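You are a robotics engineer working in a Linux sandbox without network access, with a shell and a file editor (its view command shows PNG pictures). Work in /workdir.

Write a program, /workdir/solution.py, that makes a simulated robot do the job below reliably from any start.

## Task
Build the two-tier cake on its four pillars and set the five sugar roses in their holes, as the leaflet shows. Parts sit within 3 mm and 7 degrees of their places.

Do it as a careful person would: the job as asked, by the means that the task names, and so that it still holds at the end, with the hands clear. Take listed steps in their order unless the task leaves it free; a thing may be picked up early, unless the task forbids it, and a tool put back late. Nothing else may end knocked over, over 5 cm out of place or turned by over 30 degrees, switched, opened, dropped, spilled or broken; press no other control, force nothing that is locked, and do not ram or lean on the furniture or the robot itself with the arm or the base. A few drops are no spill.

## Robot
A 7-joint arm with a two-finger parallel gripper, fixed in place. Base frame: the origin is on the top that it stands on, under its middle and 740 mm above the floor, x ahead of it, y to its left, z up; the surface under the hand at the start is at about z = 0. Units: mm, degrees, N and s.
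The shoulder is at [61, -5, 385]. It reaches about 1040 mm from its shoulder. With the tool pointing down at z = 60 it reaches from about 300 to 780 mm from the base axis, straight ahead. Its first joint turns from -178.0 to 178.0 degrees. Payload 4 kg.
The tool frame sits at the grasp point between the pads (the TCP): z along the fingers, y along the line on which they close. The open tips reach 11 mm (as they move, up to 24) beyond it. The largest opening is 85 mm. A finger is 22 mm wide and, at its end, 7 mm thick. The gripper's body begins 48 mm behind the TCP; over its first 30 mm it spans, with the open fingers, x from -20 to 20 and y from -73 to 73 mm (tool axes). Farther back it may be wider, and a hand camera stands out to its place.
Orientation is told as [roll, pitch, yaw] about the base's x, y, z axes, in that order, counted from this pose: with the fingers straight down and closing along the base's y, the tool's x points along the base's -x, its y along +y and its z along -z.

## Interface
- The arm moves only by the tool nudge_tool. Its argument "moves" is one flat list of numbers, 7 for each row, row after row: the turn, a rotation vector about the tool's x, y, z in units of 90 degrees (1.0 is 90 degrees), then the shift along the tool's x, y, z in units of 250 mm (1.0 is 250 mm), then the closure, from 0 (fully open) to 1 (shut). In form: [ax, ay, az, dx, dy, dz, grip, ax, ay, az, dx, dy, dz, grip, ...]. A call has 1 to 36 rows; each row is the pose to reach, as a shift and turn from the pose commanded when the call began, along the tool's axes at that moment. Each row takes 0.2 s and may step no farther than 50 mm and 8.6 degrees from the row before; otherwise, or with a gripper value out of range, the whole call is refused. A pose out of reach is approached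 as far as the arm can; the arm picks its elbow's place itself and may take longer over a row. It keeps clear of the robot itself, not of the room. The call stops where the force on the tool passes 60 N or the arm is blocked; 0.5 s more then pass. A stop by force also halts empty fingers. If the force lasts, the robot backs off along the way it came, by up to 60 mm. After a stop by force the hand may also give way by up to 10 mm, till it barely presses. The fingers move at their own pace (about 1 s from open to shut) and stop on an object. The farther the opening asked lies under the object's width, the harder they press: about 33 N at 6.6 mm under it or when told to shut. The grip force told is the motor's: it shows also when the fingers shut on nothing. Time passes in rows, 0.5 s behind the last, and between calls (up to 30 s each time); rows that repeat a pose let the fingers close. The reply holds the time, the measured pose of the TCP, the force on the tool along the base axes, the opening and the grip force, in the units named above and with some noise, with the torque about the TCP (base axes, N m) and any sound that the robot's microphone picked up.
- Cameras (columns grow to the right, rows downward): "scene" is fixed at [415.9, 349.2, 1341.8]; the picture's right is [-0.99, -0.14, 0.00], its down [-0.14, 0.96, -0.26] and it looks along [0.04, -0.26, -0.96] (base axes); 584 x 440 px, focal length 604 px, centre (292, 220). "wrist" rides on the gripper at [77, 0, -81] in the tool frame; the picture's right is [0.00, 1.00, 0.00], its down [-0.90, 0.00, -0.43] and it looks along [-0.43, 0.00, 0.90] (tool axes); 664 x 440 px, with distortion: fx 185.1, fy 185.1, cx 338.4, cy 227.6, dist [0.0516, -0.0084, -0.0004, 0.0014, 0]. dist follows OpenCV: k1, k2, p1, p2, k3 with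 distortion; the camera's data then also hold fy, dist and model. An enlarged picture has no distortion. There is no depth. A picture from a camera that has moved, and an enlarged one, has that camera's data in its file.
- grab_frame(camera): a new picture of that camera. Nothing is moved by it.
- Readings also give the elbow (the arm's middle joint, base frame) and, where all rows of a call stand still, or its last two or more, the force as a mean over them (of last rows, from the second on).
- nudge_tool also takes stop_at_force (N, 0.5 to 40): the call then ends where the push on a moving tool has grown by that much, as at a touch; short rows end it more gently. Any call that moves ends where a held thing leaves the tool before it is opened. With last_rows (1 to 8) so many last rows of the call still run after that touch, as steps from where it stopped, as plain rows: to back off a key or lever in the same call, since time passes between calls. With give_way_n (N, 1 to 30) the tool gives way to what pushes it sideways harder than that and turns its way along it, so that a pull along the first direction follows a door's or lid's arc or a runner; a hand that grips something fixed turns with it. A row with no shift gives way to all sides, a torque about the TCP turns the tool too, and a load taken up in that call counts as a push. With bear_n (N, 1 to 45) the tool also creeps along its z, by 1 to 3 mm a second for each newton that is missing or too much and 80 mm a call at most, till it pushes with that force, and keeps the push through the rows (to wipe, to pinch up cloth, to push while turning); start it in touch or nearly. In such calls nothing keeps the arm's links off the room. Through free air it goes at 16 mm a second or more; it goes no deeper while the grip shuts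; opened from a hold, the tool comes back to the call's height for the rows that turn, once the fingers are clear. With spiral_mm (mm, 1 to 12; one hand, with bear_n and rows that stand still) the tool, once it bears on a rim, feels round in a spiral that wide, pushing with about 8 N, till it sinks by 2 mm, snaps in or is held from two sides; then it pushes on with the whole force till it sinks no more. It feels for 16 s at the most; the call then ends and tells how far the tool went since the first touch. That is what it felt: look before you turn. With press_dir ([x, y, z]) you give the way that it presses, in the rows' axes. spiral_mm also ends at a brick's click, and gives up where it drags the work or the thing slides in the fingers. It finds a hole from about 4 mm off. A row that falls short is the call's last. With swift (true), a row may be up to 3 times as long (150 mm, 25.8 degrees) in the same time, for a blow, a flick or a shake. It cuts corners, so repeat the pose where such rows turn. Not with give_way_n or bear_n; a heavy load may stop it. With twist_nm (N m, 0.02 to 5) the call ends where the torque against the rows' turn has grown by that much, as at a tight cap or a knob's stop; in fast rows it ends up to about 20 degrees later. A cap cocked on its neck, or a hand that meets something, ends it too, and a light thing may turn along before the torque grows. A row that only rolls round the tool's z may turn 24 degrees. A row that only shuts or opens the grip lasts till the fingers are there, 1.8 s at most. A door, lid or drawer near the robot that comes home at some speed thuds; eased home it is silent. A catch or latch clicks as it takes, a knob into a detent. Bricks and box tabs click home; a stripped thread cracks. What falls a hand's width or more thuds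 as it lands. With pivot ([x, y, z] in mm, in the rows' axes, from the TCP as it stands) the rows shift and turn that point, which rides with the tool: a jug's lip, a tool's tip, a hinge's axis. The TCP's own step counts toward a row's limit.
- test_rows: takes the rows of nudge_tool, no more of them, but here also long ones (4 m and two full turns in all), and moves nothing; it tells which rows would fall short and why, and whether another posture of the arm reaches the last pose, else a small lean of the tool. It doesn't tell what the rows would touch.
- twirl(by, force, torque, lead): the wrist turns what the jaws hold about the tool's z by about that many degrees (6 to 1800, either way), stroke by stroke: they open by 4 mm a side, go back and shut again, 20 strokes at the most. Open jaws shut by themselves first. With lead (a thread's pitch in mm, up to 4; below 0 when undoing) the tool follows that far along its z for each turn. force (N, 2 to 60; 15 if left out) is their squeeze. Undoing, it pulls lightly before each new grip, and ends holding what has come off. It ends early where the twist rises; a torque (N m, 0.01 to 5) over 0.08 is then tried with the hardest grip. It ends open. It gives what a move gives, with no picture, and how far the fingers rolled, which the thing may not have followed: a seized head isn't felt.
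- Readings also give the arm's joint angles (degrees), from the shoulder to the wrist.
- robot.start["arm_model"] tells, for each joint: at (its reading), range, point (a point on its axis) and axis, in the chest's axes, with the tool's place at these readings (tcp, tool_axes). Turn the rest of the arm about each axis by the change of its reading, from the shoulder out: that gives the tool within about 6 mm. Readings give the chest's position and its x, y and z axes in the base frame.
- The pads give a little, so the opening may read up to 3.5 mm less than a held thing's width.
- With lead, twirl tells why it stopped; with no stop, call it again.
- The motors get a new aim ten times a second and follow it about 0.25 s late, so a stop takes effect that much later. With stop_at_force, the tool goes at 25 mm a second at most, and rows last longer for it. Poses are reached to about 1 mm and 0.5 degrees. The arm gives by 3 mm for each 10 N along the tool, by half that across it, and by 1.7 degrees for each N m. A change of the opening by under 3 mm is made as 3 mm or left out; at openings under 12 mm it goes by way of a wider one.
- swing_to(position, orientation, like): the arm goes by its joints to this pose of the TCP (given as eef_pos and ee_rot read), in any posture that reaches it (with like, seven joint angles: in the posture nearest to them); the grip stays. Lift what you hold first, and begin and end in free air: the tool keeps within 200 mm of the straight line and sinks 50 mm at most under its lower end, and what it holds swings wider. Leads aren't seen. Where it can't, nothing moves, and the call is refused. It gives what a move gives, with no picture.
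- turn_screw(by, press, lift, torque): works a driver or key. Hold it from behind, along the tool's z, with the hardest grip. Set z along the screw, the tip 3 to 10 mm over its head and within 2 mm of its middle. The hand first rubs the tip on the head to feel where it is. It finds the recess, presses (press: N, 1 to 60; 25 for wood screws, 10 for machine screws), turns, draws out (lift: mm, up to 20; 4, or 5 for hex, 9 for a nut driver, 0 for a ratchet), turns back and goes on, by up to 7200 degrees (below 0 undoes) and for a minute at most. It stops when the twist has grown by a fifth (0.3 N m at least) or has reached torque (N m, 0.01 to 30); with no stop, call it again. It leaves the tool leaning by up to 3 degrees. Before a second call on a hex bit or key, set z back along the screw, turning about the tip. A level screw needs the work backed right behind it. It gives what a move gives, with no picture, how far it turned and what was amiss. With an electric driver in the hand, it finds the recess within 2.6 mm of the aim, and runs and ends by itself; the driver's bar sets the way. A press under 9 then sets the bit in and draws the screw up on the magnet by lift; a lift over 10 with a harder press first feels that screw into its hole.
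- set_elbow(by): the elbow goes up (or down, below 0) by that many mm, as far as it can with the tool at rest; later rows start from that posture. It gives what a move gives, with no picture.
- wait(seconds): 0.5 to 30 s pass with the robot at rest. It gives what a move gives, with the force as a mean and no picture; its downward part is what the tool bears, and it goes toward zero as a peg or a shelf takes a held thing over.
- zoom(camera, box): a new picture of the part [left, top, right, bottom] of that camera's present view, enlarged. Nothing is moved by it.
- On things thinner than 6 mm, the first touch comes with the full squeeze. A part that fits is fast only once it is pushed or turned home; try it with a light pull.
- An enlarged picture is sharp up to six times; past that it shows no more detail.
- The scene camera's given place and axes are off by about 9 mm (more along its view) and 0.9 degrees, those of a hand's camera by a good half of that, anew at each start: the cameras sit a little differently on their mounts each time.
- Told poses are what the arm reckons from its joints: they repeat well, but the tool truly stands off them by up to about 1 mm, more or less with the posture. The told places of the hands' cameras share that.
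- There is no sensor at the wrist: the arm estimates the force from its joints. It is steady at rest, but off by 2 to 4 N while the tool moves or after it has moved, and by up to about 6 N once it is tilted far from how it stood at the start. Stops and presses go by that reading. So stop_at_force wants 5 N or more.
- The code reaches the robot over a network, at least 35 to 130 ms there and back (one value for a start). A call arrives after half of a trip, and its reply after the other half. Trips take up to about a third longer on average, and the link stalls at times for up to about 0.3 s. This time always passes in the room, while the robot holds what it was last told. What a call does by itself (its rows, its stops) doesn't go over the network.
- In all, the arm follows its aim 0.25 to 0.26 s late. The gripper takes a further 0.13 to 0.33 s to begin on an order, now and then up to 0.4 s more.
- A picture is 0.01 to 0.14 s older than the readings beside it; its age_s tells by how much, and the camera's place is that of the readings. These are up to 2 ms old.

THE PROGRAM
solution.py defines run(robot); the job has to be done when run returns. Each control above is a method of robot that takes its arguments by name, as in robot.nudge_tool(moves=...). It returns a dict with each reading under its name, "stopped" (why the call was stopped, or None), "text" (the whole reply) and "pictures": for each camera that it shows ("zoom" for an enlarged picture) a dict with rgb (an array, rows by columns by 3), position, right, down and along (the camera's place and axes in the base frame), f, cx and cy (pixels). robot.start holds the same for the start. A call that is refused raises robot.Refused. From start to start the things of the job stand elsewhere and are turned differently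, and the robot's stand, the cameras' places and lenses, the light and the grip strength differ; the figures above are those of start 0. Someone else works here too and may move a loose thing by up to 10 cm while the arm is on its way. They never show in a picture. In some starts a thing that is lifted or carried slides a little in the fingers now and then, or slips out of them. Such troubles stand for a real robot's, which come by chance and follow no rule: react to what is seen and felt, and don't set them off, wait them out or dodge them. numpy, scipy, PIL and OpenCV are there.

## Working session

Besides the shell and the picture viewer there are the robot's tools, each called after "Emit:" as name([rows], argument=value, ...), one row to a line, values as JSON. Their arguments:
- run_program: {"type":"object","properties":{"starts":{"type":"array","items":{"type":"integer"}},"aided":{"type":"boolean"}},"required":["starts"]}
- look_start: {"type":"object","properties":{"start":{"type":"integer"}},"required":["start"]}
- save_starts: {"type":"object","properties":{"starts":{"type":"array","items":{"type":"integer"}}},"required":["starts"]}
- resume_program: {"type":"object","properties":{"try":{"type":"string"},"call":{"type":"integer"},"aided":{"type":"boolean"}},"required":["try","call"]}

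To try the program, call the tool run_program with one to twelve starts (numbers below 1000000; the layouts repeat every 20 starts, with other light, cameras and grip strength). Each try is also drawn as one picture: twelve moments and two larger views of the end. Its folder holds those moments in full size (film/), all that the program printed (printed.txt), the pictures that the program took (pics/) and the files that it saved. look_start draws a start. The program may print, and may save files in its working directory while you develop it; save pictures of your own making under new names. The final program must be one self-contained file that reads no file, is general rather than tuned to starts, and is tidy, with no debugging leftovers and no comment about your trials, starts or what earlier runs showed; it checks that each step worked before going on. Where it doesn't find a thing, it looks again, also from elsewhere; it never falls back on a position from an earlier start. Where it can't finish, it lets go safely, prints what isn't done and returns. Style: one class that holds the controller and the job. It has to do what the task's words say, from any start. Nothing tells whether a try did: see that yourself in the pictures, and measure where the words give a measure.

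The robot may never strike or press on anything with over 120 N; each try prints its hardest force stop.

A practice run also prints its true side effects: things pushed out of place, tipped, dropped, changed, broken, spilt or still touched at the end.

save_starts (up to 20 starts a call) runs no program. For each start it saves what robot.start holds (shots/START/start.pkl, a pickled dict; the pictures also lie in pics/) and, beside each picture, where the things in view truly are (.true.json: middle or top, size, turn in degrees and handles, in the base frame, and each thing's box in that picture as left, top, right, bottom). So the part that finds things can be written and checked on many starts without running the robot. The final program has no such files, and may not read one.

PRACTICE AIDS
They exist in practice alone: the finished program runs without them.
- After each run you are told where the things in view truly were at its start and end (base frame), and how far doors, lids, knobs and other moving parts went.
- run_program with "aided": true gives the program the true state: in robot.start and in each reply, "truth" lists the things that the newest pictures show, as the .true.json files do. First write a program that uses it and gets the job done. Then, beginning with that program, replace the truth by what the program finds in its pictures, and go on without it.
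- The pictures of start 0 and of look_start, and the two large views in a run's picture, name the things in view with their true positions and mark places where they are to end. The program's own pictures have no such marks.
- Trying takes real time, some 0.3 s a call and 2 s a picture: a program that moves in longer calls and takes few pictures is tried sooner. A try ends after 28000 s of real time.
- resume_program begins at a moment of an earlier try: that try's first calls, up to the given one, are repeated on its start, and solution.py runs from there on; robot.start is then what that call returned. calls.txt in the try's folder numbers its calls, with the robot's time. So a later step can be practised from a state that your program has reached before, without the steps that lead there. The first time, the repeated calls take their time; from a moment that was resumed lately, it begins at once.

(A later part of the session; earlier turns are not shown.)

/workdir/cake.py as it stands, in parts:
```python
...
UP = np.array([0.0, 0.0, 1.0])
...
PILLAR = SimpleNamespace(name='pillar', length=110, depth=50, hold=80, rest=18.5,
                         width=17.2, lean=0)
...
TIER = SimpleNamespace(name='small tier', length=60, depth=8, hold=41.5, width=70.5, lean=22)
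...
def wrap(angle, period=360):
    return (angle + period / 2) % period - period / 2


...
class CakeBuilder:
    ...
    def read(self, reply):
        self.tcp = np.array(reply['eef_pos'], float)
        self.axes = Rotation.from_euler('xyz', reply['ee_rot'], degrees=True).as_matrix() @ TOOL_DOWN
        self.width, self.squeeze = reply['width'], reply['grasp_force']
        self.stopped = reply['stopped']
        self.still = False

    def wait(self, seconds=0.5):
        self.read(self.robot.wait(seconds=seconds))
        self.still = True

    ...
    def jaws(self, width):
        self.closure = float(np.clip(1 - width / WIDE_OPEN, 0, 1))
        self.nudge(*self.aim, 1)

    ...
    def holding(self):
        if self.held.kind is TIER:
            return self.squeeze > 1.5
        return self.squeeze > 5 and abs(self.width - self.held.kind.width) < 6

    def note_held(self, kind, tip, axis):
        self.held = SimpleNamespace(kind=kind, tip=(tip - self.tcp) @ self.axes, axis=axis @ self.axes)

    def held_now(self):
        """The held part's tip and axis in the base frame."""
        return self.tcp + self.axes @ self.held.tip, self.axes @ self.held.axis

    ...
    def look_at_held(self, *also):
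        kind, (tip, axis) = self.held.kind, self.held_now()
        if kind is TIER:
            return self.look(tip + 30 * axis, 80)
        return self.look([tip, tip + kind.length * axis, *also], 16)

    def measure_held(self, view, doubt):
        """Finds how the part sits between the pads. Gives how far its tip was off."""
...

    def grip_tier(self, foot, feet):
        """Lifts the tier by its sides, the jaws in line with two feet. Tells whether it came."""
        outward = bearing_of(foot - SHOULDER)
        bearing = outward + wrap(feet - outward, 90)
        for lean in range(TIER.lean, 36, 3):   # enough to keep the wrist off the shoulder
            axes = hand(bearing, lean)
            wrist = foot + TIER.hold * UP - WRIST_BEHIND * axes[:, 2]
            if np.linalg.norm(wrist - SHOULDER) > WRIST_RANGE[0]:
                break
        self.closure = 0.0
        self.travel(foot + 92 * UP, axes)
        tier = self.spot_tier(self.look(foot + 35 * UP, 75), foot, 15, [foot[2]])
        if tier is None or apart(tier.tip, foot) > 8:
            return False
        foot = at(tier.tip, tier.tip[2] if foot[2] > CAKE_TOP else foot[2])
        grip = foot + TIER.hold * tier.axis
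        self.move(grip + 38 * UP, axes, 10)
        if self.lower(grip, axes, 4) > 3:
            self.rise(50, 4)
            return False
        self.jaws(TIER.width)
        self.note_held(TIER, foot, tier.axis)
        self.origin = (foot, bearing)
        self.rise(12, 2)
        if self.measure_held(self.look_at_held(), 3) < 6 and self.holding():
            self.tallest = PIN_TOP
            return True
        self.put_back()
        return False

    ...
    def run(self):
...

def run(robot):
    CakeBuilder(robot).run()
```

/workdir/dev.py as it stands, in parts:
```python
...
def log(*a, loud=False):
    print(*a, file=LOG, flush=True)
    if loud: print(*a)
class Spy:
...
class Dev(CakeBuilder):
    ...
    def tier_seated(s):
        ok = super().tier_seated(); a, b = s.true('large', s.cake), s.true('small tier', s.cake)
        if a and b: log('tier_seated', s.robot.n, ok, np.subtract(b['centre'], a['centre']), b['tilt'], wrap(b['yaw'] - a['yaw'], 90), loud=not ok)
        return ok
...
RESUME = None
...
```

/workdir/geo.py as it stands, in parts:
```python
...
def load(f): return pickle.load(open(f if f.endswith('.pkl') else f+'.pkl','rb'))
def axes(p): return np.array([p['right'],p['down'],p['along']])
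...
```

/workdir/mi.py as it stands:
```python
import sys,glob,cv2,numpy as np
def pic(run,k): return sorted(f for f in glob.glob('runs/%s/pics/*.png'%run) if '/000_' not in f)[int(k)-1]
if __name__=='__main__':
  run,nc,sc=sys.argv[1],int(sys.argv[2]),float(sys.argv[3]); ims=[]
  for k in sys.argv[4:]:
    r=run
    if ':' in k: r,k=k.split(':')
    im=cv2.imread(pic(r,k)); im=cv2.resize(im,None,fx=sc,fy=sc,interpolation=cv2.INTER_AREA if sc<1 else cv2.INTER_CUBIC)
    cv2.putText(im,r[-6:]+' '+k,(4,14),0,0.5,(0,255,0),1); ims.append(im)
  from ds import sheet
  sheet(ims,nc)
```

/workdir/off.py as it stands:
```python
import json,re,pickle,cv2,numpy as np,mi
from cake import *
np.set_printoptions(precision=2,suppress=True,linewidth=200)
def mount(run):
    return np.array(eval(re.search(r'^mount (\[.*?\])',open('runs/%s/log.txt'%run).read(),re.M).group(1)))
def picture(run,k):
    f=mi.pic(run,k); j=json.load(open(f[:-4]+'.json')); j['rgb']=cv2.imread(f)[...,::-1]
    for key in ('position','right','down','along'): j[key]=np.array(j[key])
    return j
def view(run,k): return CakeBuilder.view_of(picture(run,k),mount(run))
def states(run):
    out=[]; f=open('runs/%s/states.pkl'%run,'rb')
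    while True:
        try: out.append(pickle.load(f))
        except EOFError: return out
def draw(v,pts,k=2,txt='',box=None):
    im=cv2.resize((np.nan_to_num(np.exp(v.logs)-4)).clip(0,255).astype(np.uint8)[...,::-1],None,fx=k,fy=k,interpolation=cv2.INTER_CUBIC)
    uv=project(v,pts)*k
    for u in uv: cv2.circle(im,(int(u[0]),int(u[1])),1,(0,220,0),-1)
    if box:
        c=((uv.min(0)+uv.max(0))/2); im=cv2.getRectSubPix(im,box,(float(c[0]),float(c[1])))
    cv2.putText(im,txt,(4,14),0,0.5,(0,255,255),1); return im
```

View /workdir/tmp/a.png

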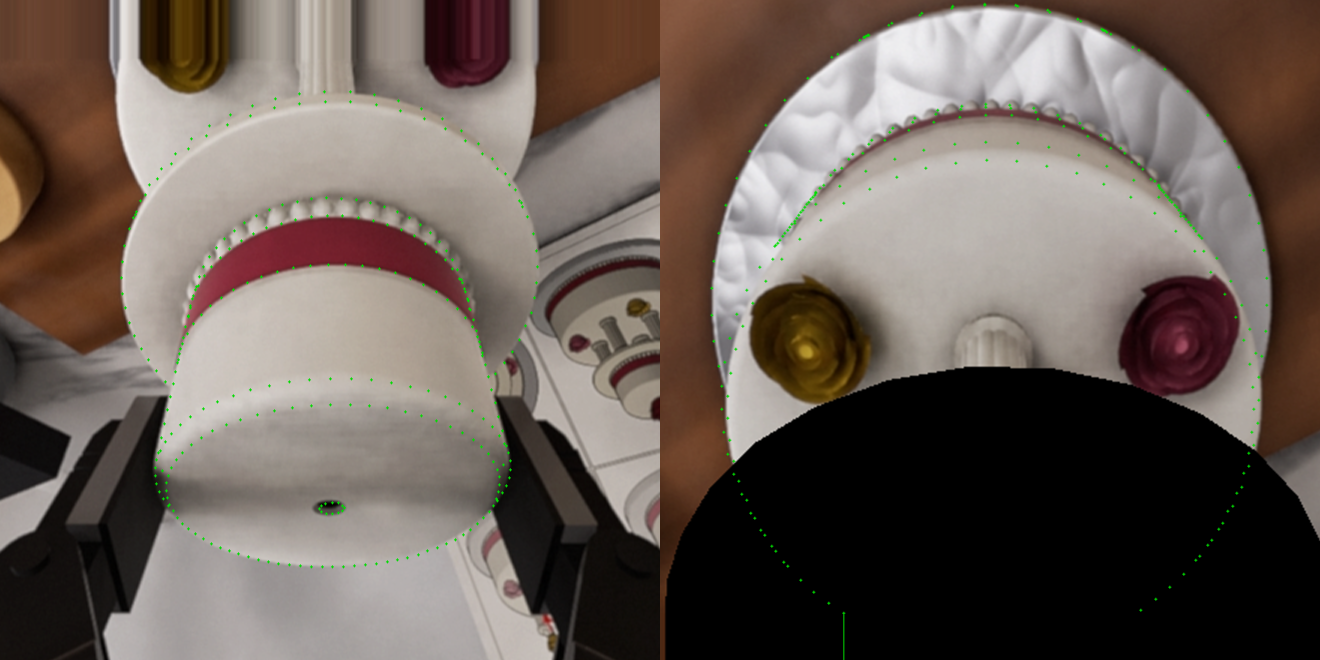

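```bash
cd /workdir && python3 - <<'E'
s=open('cake.py').read()
def rep(a,b,n=1):
    global s
    assert s.count(a)==n,(a,s.count(a))
    s=s.replace(a,b)
rep('''    def grip_tier(''','''    def squeeze_tier(self):
        """Closes on the soft cake, which yields slowly, until the jaws have come to rest."""
        self.jaws(TIER.width)
        widths = [self.width]
        while len(widths) < 12 and (len(widths) < 4 or np.ptp(widths[-4:]) > 0.5):
            self.wait(1)
            widths.append(self.width)

    def grip_tier(''')
rep('''        self.jaws(TIER.width)
        self.note_held(TIER, foot, tier.axis)''','''        self.squeeze_tier()
        self.note_held(TIER, foot, tier.axis)''')
rep('''        if self.measure_held(self.look_at_held(), 3) < 6 and self.holding():
''','''        if (self.measure_held(self.look_at_held(), 3) < 6 and self.holding()
                and self.held_now()[0][2] > foot[2] + 7):
''')
open('cake.py','w').write(s)
d=open('dev.py').read()
a=d.index('def run(robot)')
d=d[:a]+'''def run(robot):
    if RESUME:
        d = object.__new__(Dev); vars(d).update(pickle.load(open('/workdir/runs/%s/state_%d.pkl' % RESUME[:2], 'rb'))); d.robot = Spy(robot); d.robot.n = RESUME[1]
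        log('mount', [round(float(v), 3) for v in d.mount], d.cake, d.yaw)
    else: d = Dev(Spy(robot))
    try:
        if RESUME: exec(RESUME[2])
        else: d.run()
    except Exception: traceback.print_exc()
    print('t', d.robot.t, 'calls', d.robot.n, 'pics', d.robot.pics)
'''
d=d.replace("wrap(b['yaw'] - a['yaw'], 90), loud=not ok)","wrap(b['yaw'] - a['yaw'], 90), loud=not ok or bool(RESUME))")
open('dev.py','w').write(d)
E
cat > mk.sh <<'E'
#!/bin/bash
# mk.sh run call 'code'
(cat cake.py dev.py; [ -n "$1" ] && python3 -c "import sys; print('RESUME = (%r, %s, %r)' % tuple(sys.argv[1:4]))" "$@") > solution.py; true
E
chmod +x mk.sh; ls runs/049_start6*/state_* | tr '\n' ' ' | sed 's/runs.049_start//g'
```

```text
61/state_102.pkl 61/state_127.pkl 61/state_156.pkl 61/state_182.pkl 61/state_208.pkl 61/state_23.pkl 61/state_234.pkl 61/state_273.pkl 61/state_53.pkl 61/state_78.pkl 69/state_122.pkl 69/state_147.pkl 69/state_173.pkl 69/state_199.pkl 69/state_225.pkl 69/state_23.pkl 69/state_251.pkl 69/state_290.pkl 69/state_63.pkl 69/state_98.pkl 
```

```bash
cd /workdir && ./mk.sh 049_start61 234 'd.offset = np.array([3., 1.5, 0]); d.set_tier()'
```

```text
(no output)
```

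Emit:
resume_program(try="049_start61", call=234, aided=true)

```text
start 61: the program ran to its end; ended at 367 s after 42 calls; force stops 0; side effects: none; picture: runs/050_start61/film.png
truly, at the start (base frame, mm): large iced cake middle [492.0, 54.0, 50.0], turned 177.0 degrees; cake pillar middle [657.0, 119.0, 73.0], turned 177.0 degrees; cake pillar middle [655.0, 70.0, 73.0], turned 177.0 degrees; cake pillar middle [651.0, 18.0, 73.0], turned 177.0 degrees; cake pillar middle [648.0, -31.0, 73.0], turned 177.0 degrees; pink sugar rose middle [750.0, 178.0, 39.0], turned 177.0 degrees; pink sugar rose middle [740.0, 14.0, 39.0], turned 177.0 degrees; yellow sugar rose middle [747.0, 123.0, 39.0], turned 177.0 degrees; yellow sugar rose middle [737.0, -41.0, 39.0], turned 177.0 degrees; small iced cake middle [290.0, 96.0, 74.0], turned 177.0 degrees; red sugar rose middle [744.0, 69.0, 42.0], turned 177.0 degrees; tiered cake leaflet middle [546.0, -236.0, 133.0], turned 178.0 degrees; pillar holder middle [652.0, 44.0, 29.0], turned 177.0 degrees; wooden pastry board middle [494.0, 83.0, 6.0], turned 177.0 degrees
truly, at the end (base frame, mm): large iced cake middle [495.0, 56.0, 50.0], turned 176.0 degrees; cake pillar middle [471.0, 83.0, 92.0], turned 13.0 degrees; cake pillar middle [468.0, 31.0, 92.0], turned 129.0 degrees; cake pillar middle [522.0, 80.0, 92.0], turned -150.0 degrees; cake pillar middle [519.0, 28.0, 92.0], turned 68.0 degrees; pink sugar rose middle [433.0, 59.0, 88.0], turned 109.0 degrees; pink sugar rose middle [556.0, 52.0, 88.0], turned 88.0 degrees; yellow sugar rose middle [499.0, 117.0, 88.0], turned 175.0 degrees; yellow sugar rose middle [490.0, -6.0, 88.0], turned 176.0 degrees; small iced cake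 middle [495.0, 56.0, 169.0], turned 176.0 degrees; red sugar rose middle [745.0, 69.0, 42.0], turned 176.0 degrees; wooden pastry board middle [494.0, 83.0, 6.0], turned 177.0 degrees; pillar holder middle [655.0, 44.0, 29.0], turned 176.0 degrees; beech riser middle [289.0, 96.0, 28.0], turned 177.0 degrees; rose holder middle [745.0, 69.0, 25.0], turned 176.0 degrees
truly, parts that move: door lever turns from 0 (shut) to 40 (open) degrees: -0 at the start, -0 to -0 on the way, -0 at the end
MOVED 269 large iced cake [492.0, 54.0, 50.0] 177.0 [495.0, 56.0, 50.0] 176.0
tier_seated 276 True [  0.   0. 119.] 0 0.0
t 366.7 calls 276 pics 10
```

```bash
cd /workdir && ./mk.sh 049_start61 234 'd.offset = np.array([-4., 4.5, 0]); d.set_tier()'
```

```text
(no output)
```

Emit:
resume_program(try="049_start61", call=234, aided=true)

```text
start 61: the program ran to its end; ended at 366 s after 42 calls; force stops 0; side effects: none; picture: runs/051_start61/film.png
truly, at the start (base frame, mm): large iced cake middle [492.0, 54.0, 50.0], turned 177.0 degrees; cake pillar middle [657.0, 119.0, 73.0], turned 177.0 degrees; cake pillar middle [655.0, 70.0, 73.0], turned 177.0 degrees; cake pillar middle [651.0, 18.0, 73.0], turned 177.0 degrees; cake pillar middle [648.0, -31.0, 73.0], turned 177.0 degrees; pink sugar rose middle [750.0, 178.0, 39.0], turned 177.0 degrees; pink sugar rose middle [740.0, 14.0, 39.0], turned 177.0 degrees; yellow sugar rose middle [747.0, 123.0, 39.0], turned 177.0 degrees; yellow sugar rose middle [737.0, -41.0, 39.0], turned 177.0 degrees; small iced cake middle [290.0, 96.0, 74.0], turned 177.0 degrees; red sugar rose middle [744.0, 69.0, 42.0], turned 177.0 degrees; tiered cake leaflet middle [546.0, -236.0, 133.0], turned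 178.0 degrees; pillar holder middle [652.0, 44.0, 29.0], turned 177.0 degrees; wooden pastry board middle [494.0, 83.0, 6.0], turned 177.0 degrees
truly, at the end (base frame, mm): large iced cake middle [488.0, 58.0, 50.0], turned 176.0 degrees; cake pillar middle [464.0, 86.0, 92.0], turned 12.0 degrees; cake pillar middle [461.0, 34.0, 92.0], turned 132.0 degrees; cake pillar middle [515.0, 81.0, 92.0], turned 160.0 degrees; cake pillar middle [511.0, 30.0, 92.0], turned 41.0 degrees; pink sugar rose middle [427.0, 62.0, 88.0], turned 107.0 degrees; pink sugar rose middle [549.0, 53.0, 88.0], turned 88.0 degrees; yellow sugar rose middle [492.0, 119.0, 88.0], turned 177.0 degrees; yellow sugar rose middle [483.0, -4.0, 88.0], turned 176.0 degrees; small iced cake middle [487.0, 59.0, 169.0], turned 177.0 degrees; red sugar rose middle [745.0, 69.0, 42.0], turned 176.0 degrees; wooden pastry board middle [494.0, 83.0, 6.0], turned 177.0 degrees; beech riser middle [289.0, 96.0, 28.0], turned 177.0 degrees; pillar holder middle [655.0, 44.0, 29.0], turned 176.0 degrees; rose holder middle [745.0, 69.0, 25.0], turned 176.0 degrees
MOVED 269 large iced cake [492.0, 54.0, 50.0] 177.0 [488.0, 58.0, 50.0] 176.0
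tier_seated 276 True [ -1.   1. 119.] 0 1.0
t 366.3 calls 276 pics 10
```

```bash
cd /workdir && ./mk.sh 049_start61 234 'd.offset = np.array([6., 5.5, 0]); d.set_tier()'
```

```text
(no output)
```

Emit:
resume_program(try="049_start61", call=234, aided=true)

```text
start 61: the program ran to its end; ended at 415 s after 80 calls; force stops 0; side effects: none; picture: runs/052_start61/film.png
truly, at the start (base frame, mm): large iced cake middle [492.0, 54.0, 50.0], turned 177.0 degrees; cake pillar middle [657.0, 119.0, 73.0], turned 177.0 degrees; cake pillar middle [655.0, 70.0, 73.0], turned 177.0 degrees; cake pillar middle [651.0, 18.0, 73.0], turned 177.0 degrees; cake pillar middle [648.0, -31.0, 73.0], turned 177.0 degrees; pink sugar rose middle [750.0, 178.0, 39.0], turned 177.0 degrees; pink sugar rose middle [740.0, 14.0, 39.0], turned 177.0 degrees; yellow sugar rose middle [747.0, 123.0, 39.0], turned 177.0 degrees; yellow sugar rose middle [737.0, -41.0, 39.0], turned 177.0 degrees; small iced cake middle [290.0, 96.0, 74.0], turned 177.0 degrees; red sugar rose middle [744.0, 69.0, 42.0], turned 177.0 degrees; tiered cake leaflet middle [546.0, -236.0, 133.0], turned 178.0 degrees; pillar holder middle [652.0, 44.0, 29.0], turned 177.0 degrees; wooden pastry board middle [494.0, 83.0, 6.0], turned 177.0 degrees
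truly, at the end (base frame, mm): large iced cake middle [493.0, 53.0, 50.0], turned 177.0 degrees; cake pillar middle [470.0, 79.0, 92.0], turned 44.0 degrees; cake pillar middle [466.0, 29.0, 92.0], turned 129.0 degrees; cake pillar middle [520.0, 77.0, 92.0], turned 115.0 degrees; cake pillar middle [516.0, 27.0, 92.0], turned 42.0 degrees; pink sugar rose middle [431.0, 57.0, 88.0], turned 109.0 degrees; pink sugar rose middle [555.0, 50.0, 88.0], turned 91.0 degrees; yellow sugar rose middle [497.0, 115.0, 88.0], turned 177.0 degrees; yellow sugar rose middle [489.0, -8.0, 88.0], turned 176.0 degrees; small iced cake middle [493.0, 53.0, 169.0], turned 176.0 degrees; red sugar rose middle [745.0, 69.0, 42.0], turned 176.0 degrees; wooden pastry board middle [494.0, 83.0, 6.0], turned 177.0 degrees; pillar holder middle [655.0, 44.0, 29.0], turned 176.0 degrees; beech riser middle [290.0, 96.0, 28.0], turned 177.0 degrees; rose holder middle [745.0, 69.0, 25.0], turned 176.0 degrees
tier_seated 272 False [  5.   6. 127.] 0 2.0
tier 282 [497.1  58.8 147.7] [ 0.1 -1.2  0.7] 0
tier_seated 314 True [  0.   0. 119.] 0 -1.0
t 415.3 calls 314 pics 18
```

```bash
cd /workdir && ./mk.sh 049_start61 234 'd.yaw += 20; d.grip_tier(*d.find_tier()); d.seat_tier(); d.yaw -= 20; d.tier_seated() or d.set_tier()'
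```

```text
(no output)
```

Emit:
resume_program(try="049_start61", call=234, aided=true)

```text
start 61: the program ran to its end; ended at 424 s after 85 calls; force stops 0; side effects: none; picture: runs/053_start61/film.png
truly, at the start (base frame, mm): large iced cake middle [492.0, 54.0, 50.0], turned 177.0 degrees; cake pillar middle [657.0, 119.0, 73.0], turned 177.0 degrees; cake pillar middle [655.0, 70.0, 73.0], turned 177.0 degrees; cake pillar middle [651.0, 18.0, 73.0], turned 177.0 degrees; cake pillar middle [648.0, -31.0, 73.0], turned 177.0 degrees; pink sugar rose middle [750.0, 178.0, 39.0], turned 177.0 degrees; pink sugar rose middle [740.0, 14.0, 39.0], turned 177.0 degrees; yellow sugar rose middle [747.0, 123.0, 39.0], turned 177.0 degrees; yellow sugar rose middle [737.0, -41.0, 39.0], turned 177.0 degrees; small iced cake middle [290.0, 96.0, 74.0], turned 177.0 degrees; red sugar rose middle [744.0, 69.0, 42.0], turned 177.0 degrees; tiered cake leaflet middle [546.0, -236.0, 133.0], turned 178.0 degrees; pillar holder middle [652.0, 44.0, 29.0], turned 177.0 degrees; wooden pastry board middle [494.0, 83.0, 6.0], turned 177.0 degrees
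truly, at the end (base frame, mm): large iced cake middle [492.0, 54.0, 50.0], turned 177.0 degrees; cake pillar middle [468.0, 82.0, 92.0], turned 44.0 degrees; cake pillar middle [465.0, 30.0, 92.0], turned 160.0 degrees; cake pillar middle [518.0, 78.0, 92.0], turned 134.0 degrees; cake pillar middle [516.0, 27.0, 92.0], turned 40.0 degrees; pink sugar rose middle [430.0, 58.0, 88.0], turned 109.0 degrees; pink sugar rose middle [554.0, 50.0, 88.0], turned 91.0 degrees; yellow sugar rose middle [496.0, 115.0, 88.0], turned 177.0 degrees; yellow sugar rose middle [489.0, -7.0, 88.0], turned 176.0 degrees; small iced cake middle [493.0, 54.0, 169.0], turned 177.0 degrees; red sugar rose middle [745.0, 69.0, 42.0], turned 176.0 degrees; wooden pastry board middle [494.0, 83.0, 6.0], turned 177.0 degrees; pillar holder middle [655.0, 44.0, 29.0], turned 176.0 degrees; beech riser middle [289.0, 96.0, 28.0], turned 177.0 degrees; rose holder middle [745.0, 69.0, 25.0], turned 176.0 degrees
tier_seated 276 False [  0.  -1. 119.] 0 21.0
tier 285 [491.8  52.7 140.2] [-0.2 -0.3  1.2] 0
tier_seated 319 True [  1.   0. 119.] 0 0.0
t 423.6 calls 319 pics 20
```

```bash
cd /workdir && cat > e5.py <<'E'
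from off import *
import glob,sys,cake
from multiprocessing import Pool
runs=[r[5:] for r in sorted(glob.glob('runs/045_*')+glob.glob('runs/049_*')+glob.glob('runs/043_*'))]
def job(run):
    out=[]
    for st in states(run):
        if st['kind']!='pillar': continue
        b=object.__new__(CakeBuilder); b.tcp,b.axes,b.width=st['tcp'],st['axes'],st['width']
        t=min([t for t in st['truth'] if t['name']=='cake pillar'],key=lambda t:np.linalg.norm(t['centre']-b.tcp))
        b.held=SimpleNamespace(kind=PILLAR,tip=np.array([0,0,80.]),axis=np.array([0,0,-1.]))
        sc=[]; f0=cake.fit
        def spy(*a,**k):
            r=f0(*a,**k); sc.append(r.score); return r
        cake.fit=spy; v=view(run,st['pic']); d=b.measure_held(v,2.5); cake.fit=f0
        tip,ax=b.held_now()
        out.append((run,st['pic'],st['doubt'],sc[-1],*((tip+55*ax-t['centre'])@b.axes),np.degrees(ax@b.axes[:,0]-UP@b.axes[:,0]),t['tilt'],*b.held.tip))
    return out
if __name__=='__main__':
    R=sum(Pool(2).map(job,runs),[]); pickle.dump(R,open('tmp/e5.pkl','wb'))
    A=np.array([r[2:] for r in R],float)
    for dv in (2.5,1.5):
        B=A[A[:,0]==dv]; print(dv,len(B),'score pct',np.percentile(B[:,1],[0,5,50,95]),'mean',B[:,2:6].mean(0),'std',B[:,2:6].std(0))
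    for r in R:
        if r[3]<0.4 or abs(r[4])>2 or abs(r[7])>2.2: print(r[0],r[1],np.array(r[2:]).round(2))
E
time python3 e5.py | head -40
```

```text
2.5 99 score pct [0.46 0.58 0.63 0.68] mean [ 0.42 -0.1  -1.38  0.2 ] std [0.79 0.67 0.65 0.95]
1.5 85 score pct [0.41 0.44 0.47 0.54] mean [ 3.9  -0.13 -1.95 -3.42] std [3.78 0.76 1.09 3.4 ]
043_start42 12 [ 1.5   0.47  5.39  0.21 -1.31 -5.85  1.    9.92 -0.62 78.98]
043_start42 17 [ 1.5   0.47  7.13  1.08 -3.29 -6.17  1.   11.11  0.42 77.26]
043_start42 21 [ 1.5   0.46  6.34  0.78 -1.38 -7.09  1.   10.99  0.53 78.33]
043_start42 26 [ 1.5   0.47  6.94  1.28 -2.52 -6.68  0.   13.34  1.03 77.29]
043_start42 30 [ 1.5   0.45  7.56  0.82 -2.34 -6.51  1.   13.89  0.6  76.7 ]
043_start44 17 [ 1.5   0.45  8.14 -0.07 -2.7  -6.13  1.   11.71  0.02 77.62]
043_start44 20 [ 1.5   0.44  7.54 -0.76 -2.22 -6.32  1.   11.07 -0.73 78.28]
043_start44 25 [ 1.5   0.41  7.97 -0.27 -2.29 -7.    1.   13.69 -0.03 78.25]
043_start44 29 [ 1.5   0.42  7.5  -1.1  -1.45 -7.18  1.   12.99 -0.78 79.17]
043_start46 18 [ 1.5   0.45  6.81 -1.01 -1.45 -6.57  0.    9.71 -1.28 78.39]
043_start46 23 [ 1.5   0.45  7.22 -0.53 -2.08 -6.99  0.   13.1  -1.04 78.11]
043_start46 29 [ 1.5   0.49 -2.14 -0.6  -1.23  0.32  0.   -3.98  0.01 79.66]
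043_start48 18 [ 1.5   0.44  4.29  0.83 -0.54 -9.76  1.   11.25  1.04 79.82]
043_start51 17 [ 1.5   0.46  5.31  0.99 -1.53 -8.8   1.   11.32 -0.11 78.  ]
043_start51 21 [ 1.5   0.47  5.6   0.3  -2.04 -9.18  1.   11.33 -0.34 77.75]
043_start51 26 [ 1.5   0.45  9.31  0.5  -4.31 -6.52  1.   14.98 -0.24 75.93]
043_start53 17 [ 1.5   0.47  6.07 -0.74 -3.64 -6.03  1.   10.51 -0.59 76.42]
043_start53 22 [ 1.5   0.47  6.25 -0.44 -3.97 -6.42  0.   14.02 -0.52 75.68]
045_start60 17 [ 1.5   0.45  6.41  0.32 -3.32 -6.25  1.   11.35  0.62 76.67]
045_start60 20 [ 1.5   0.44  6.43 -0.17 -2.72 -6.66  1.   12.04  0.41 76.84]
045_start60 25 [ 1.5   0.44  7.4  -0.38 -3.09 -6.12  0.   16.24  0.51 76.26]
045_start61 17 [ 1.5   0.45  8.75  1.33 -2.76 -6.83  1.   13.41  0.93 77.35]
045_start63 17 [ 1.5   0.45  7.12 -0.09 -3.44 -5.99  0.   12.05 -0.72 76.22]
045_start63 22 [ 1.5   0.45  6.16  0.06 -3.42 -5.93  1.   11.44 -0.   76.99]
045_start65 17 [ 1.5   0.45  7.61 -0.05 -3.86 -6.05  1.   11.75 -0.54 75.96]
045_start65 20 [ 1.5   0.45  8.36 -0.06 -4.33 -6.    1.   11.55 -1.08 75.48]
045_start65 25 [ 1.5   0.44  7.97 -0.96 -3.25 -6.57  0.   15.46 -1.22 76.74]
045_start65 28 [ 1.5   0.43  9.44 -0.24 -4.94 -5.86  0.   16.05 -0.7  75.  ]
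045_start67 17 [ 1.5   0.49  9.14 -0.26 -4.24 -5.12  0.   11.69 -0.46 74.5 ]
045_start67 21 [ 1.5   0.48  8.01 -0.54 -4.09 -5.87  1.   10.7  -0.59 75.66]
045_start67 30 [ 1.5   0.45  7.62 -0.37 -2.44 -7.1   1.   12.66 -0.48 77.35]
045_start67 35 [ 1.5   0.49  6.12 -1.43 -1.44 -6.93  0.   12.35 -1.2  77.3 ]
045_start69 17 [ 1.5   0.48  8.2   0.75 -2.39 -6.42  0.   10.96  0.28 77.85]
045_start69 22 [ 1.5   0.46  7.75  0.7  -2.34 -6.12  0.   12.63  0.   78.05]
045_start70 17 [ 1.5   0.45  7.24  0.76 -2.42 -5.95  0.   11.41 -0.19 77.38]
045_start70 22 [ 1.5   0.44  8.47  0.24 -3.13 -6.47  1.   13.9   0.11 77.46]
045_start72 16 [ 2.5   0.64  2.08  0.   -2.18  1.67  1.   -0.53 -0.39 78.6 ]
045_start72 17 [ 1.5   0.46  8.76  0.07 -2.81 -6.49  1.   12.4  -0.54 77.58]
real	0m23.054s
user	0m37.733s
sys	0m3.387s
```

```bash
cd /workdir && python3 - <<'E'
from off import *
import glob
rows=[];rr=[]
for run in [r[5:] for r in sorted(glob.glob('runs/045_*')+glob.glob('runs/049_*'))]:
    H=[l for l in open('runs/%s/log.txt'%run) if l.startswith('held')]
    for st,l in zip(states(run),H):
        d=float(re.search(r' d (\S+)',l).group(1)); e=np.array(re.search(r'err \[(.*?)\]',l).group(1).split(),float)@st['axes']
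        (rows if st['kind']=='pillar' else rr if 'rose' in st['kind'] else []).append((st['doubt'],d,*e))
for A in (np.array(rows),np.array(rr)):
  for dv in (2.5,1.5):
    B=A[A[:,0]==dv]; print(dv,len(B),'d',np.sort(B[:,1])[-14:],'mean',B[:,2:].mean(0),'std',B[:,2:].std(0),'max',abs(B[:,2:]).max(0))
E
grep -h "^lower" runs/045_*/log.txt runs/049_*/log.txt | awk '$4>1.5' | head; grep -c "^STOP" runs/045_*/log.txt runs/049_*/log.txt | tr '\n' ' ' | sed 's/runs.//g;s/.log.txt//g'; python3 mi.py 045_start65 2 1 16 17 20 25
```

```text
2.5 62 d [1.8 1.8 2.  2.2 2.2 2.3 2.3 2.4 3.2 3.2 3.3 3.6 3.7 4. ] mean [ 0.5  -0.12 -1.43] std [0.79 0.67 0.71] max [2.02 1.65 3.  ]
1.5 56 d [1.3 2.5 2.9 2.9 3.1 3.3 3.4 3.7 4.  4.1 inf inf inf inf] mean [-0.04 -0.24 -1.28] std [0.71 0.75 0.62] max [1.71 1.83 2.63]
2.5 59 d [1.6 1.7 1.7 1.8 1.8 1.9 2.  2.  2.1 2.1 2.2 2.3 2.4 2.8] mean [ 0.03 -0.15 -1.12] std [0.89 0.69 0.77] max [1.77 1.71 2.54]
1.5 58 d [0.7 0.8 0.8 0.8 0.8 0.9 0.9 1.  1.  1.1 1.2 1.2 1.2 1.3] mean [-0.11 -0.08 -1.2 ] std [0.89 0.73 0.71] max [1.88 2.   2.85]
045_start60:0 045_start61:1 045_start63:0 045_start65:0 045_start67:0 045_start69:0 045_start70:0 045_start72:1 049_start46:2 049_start53:2 049_start61:0 049_start69:1 
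```

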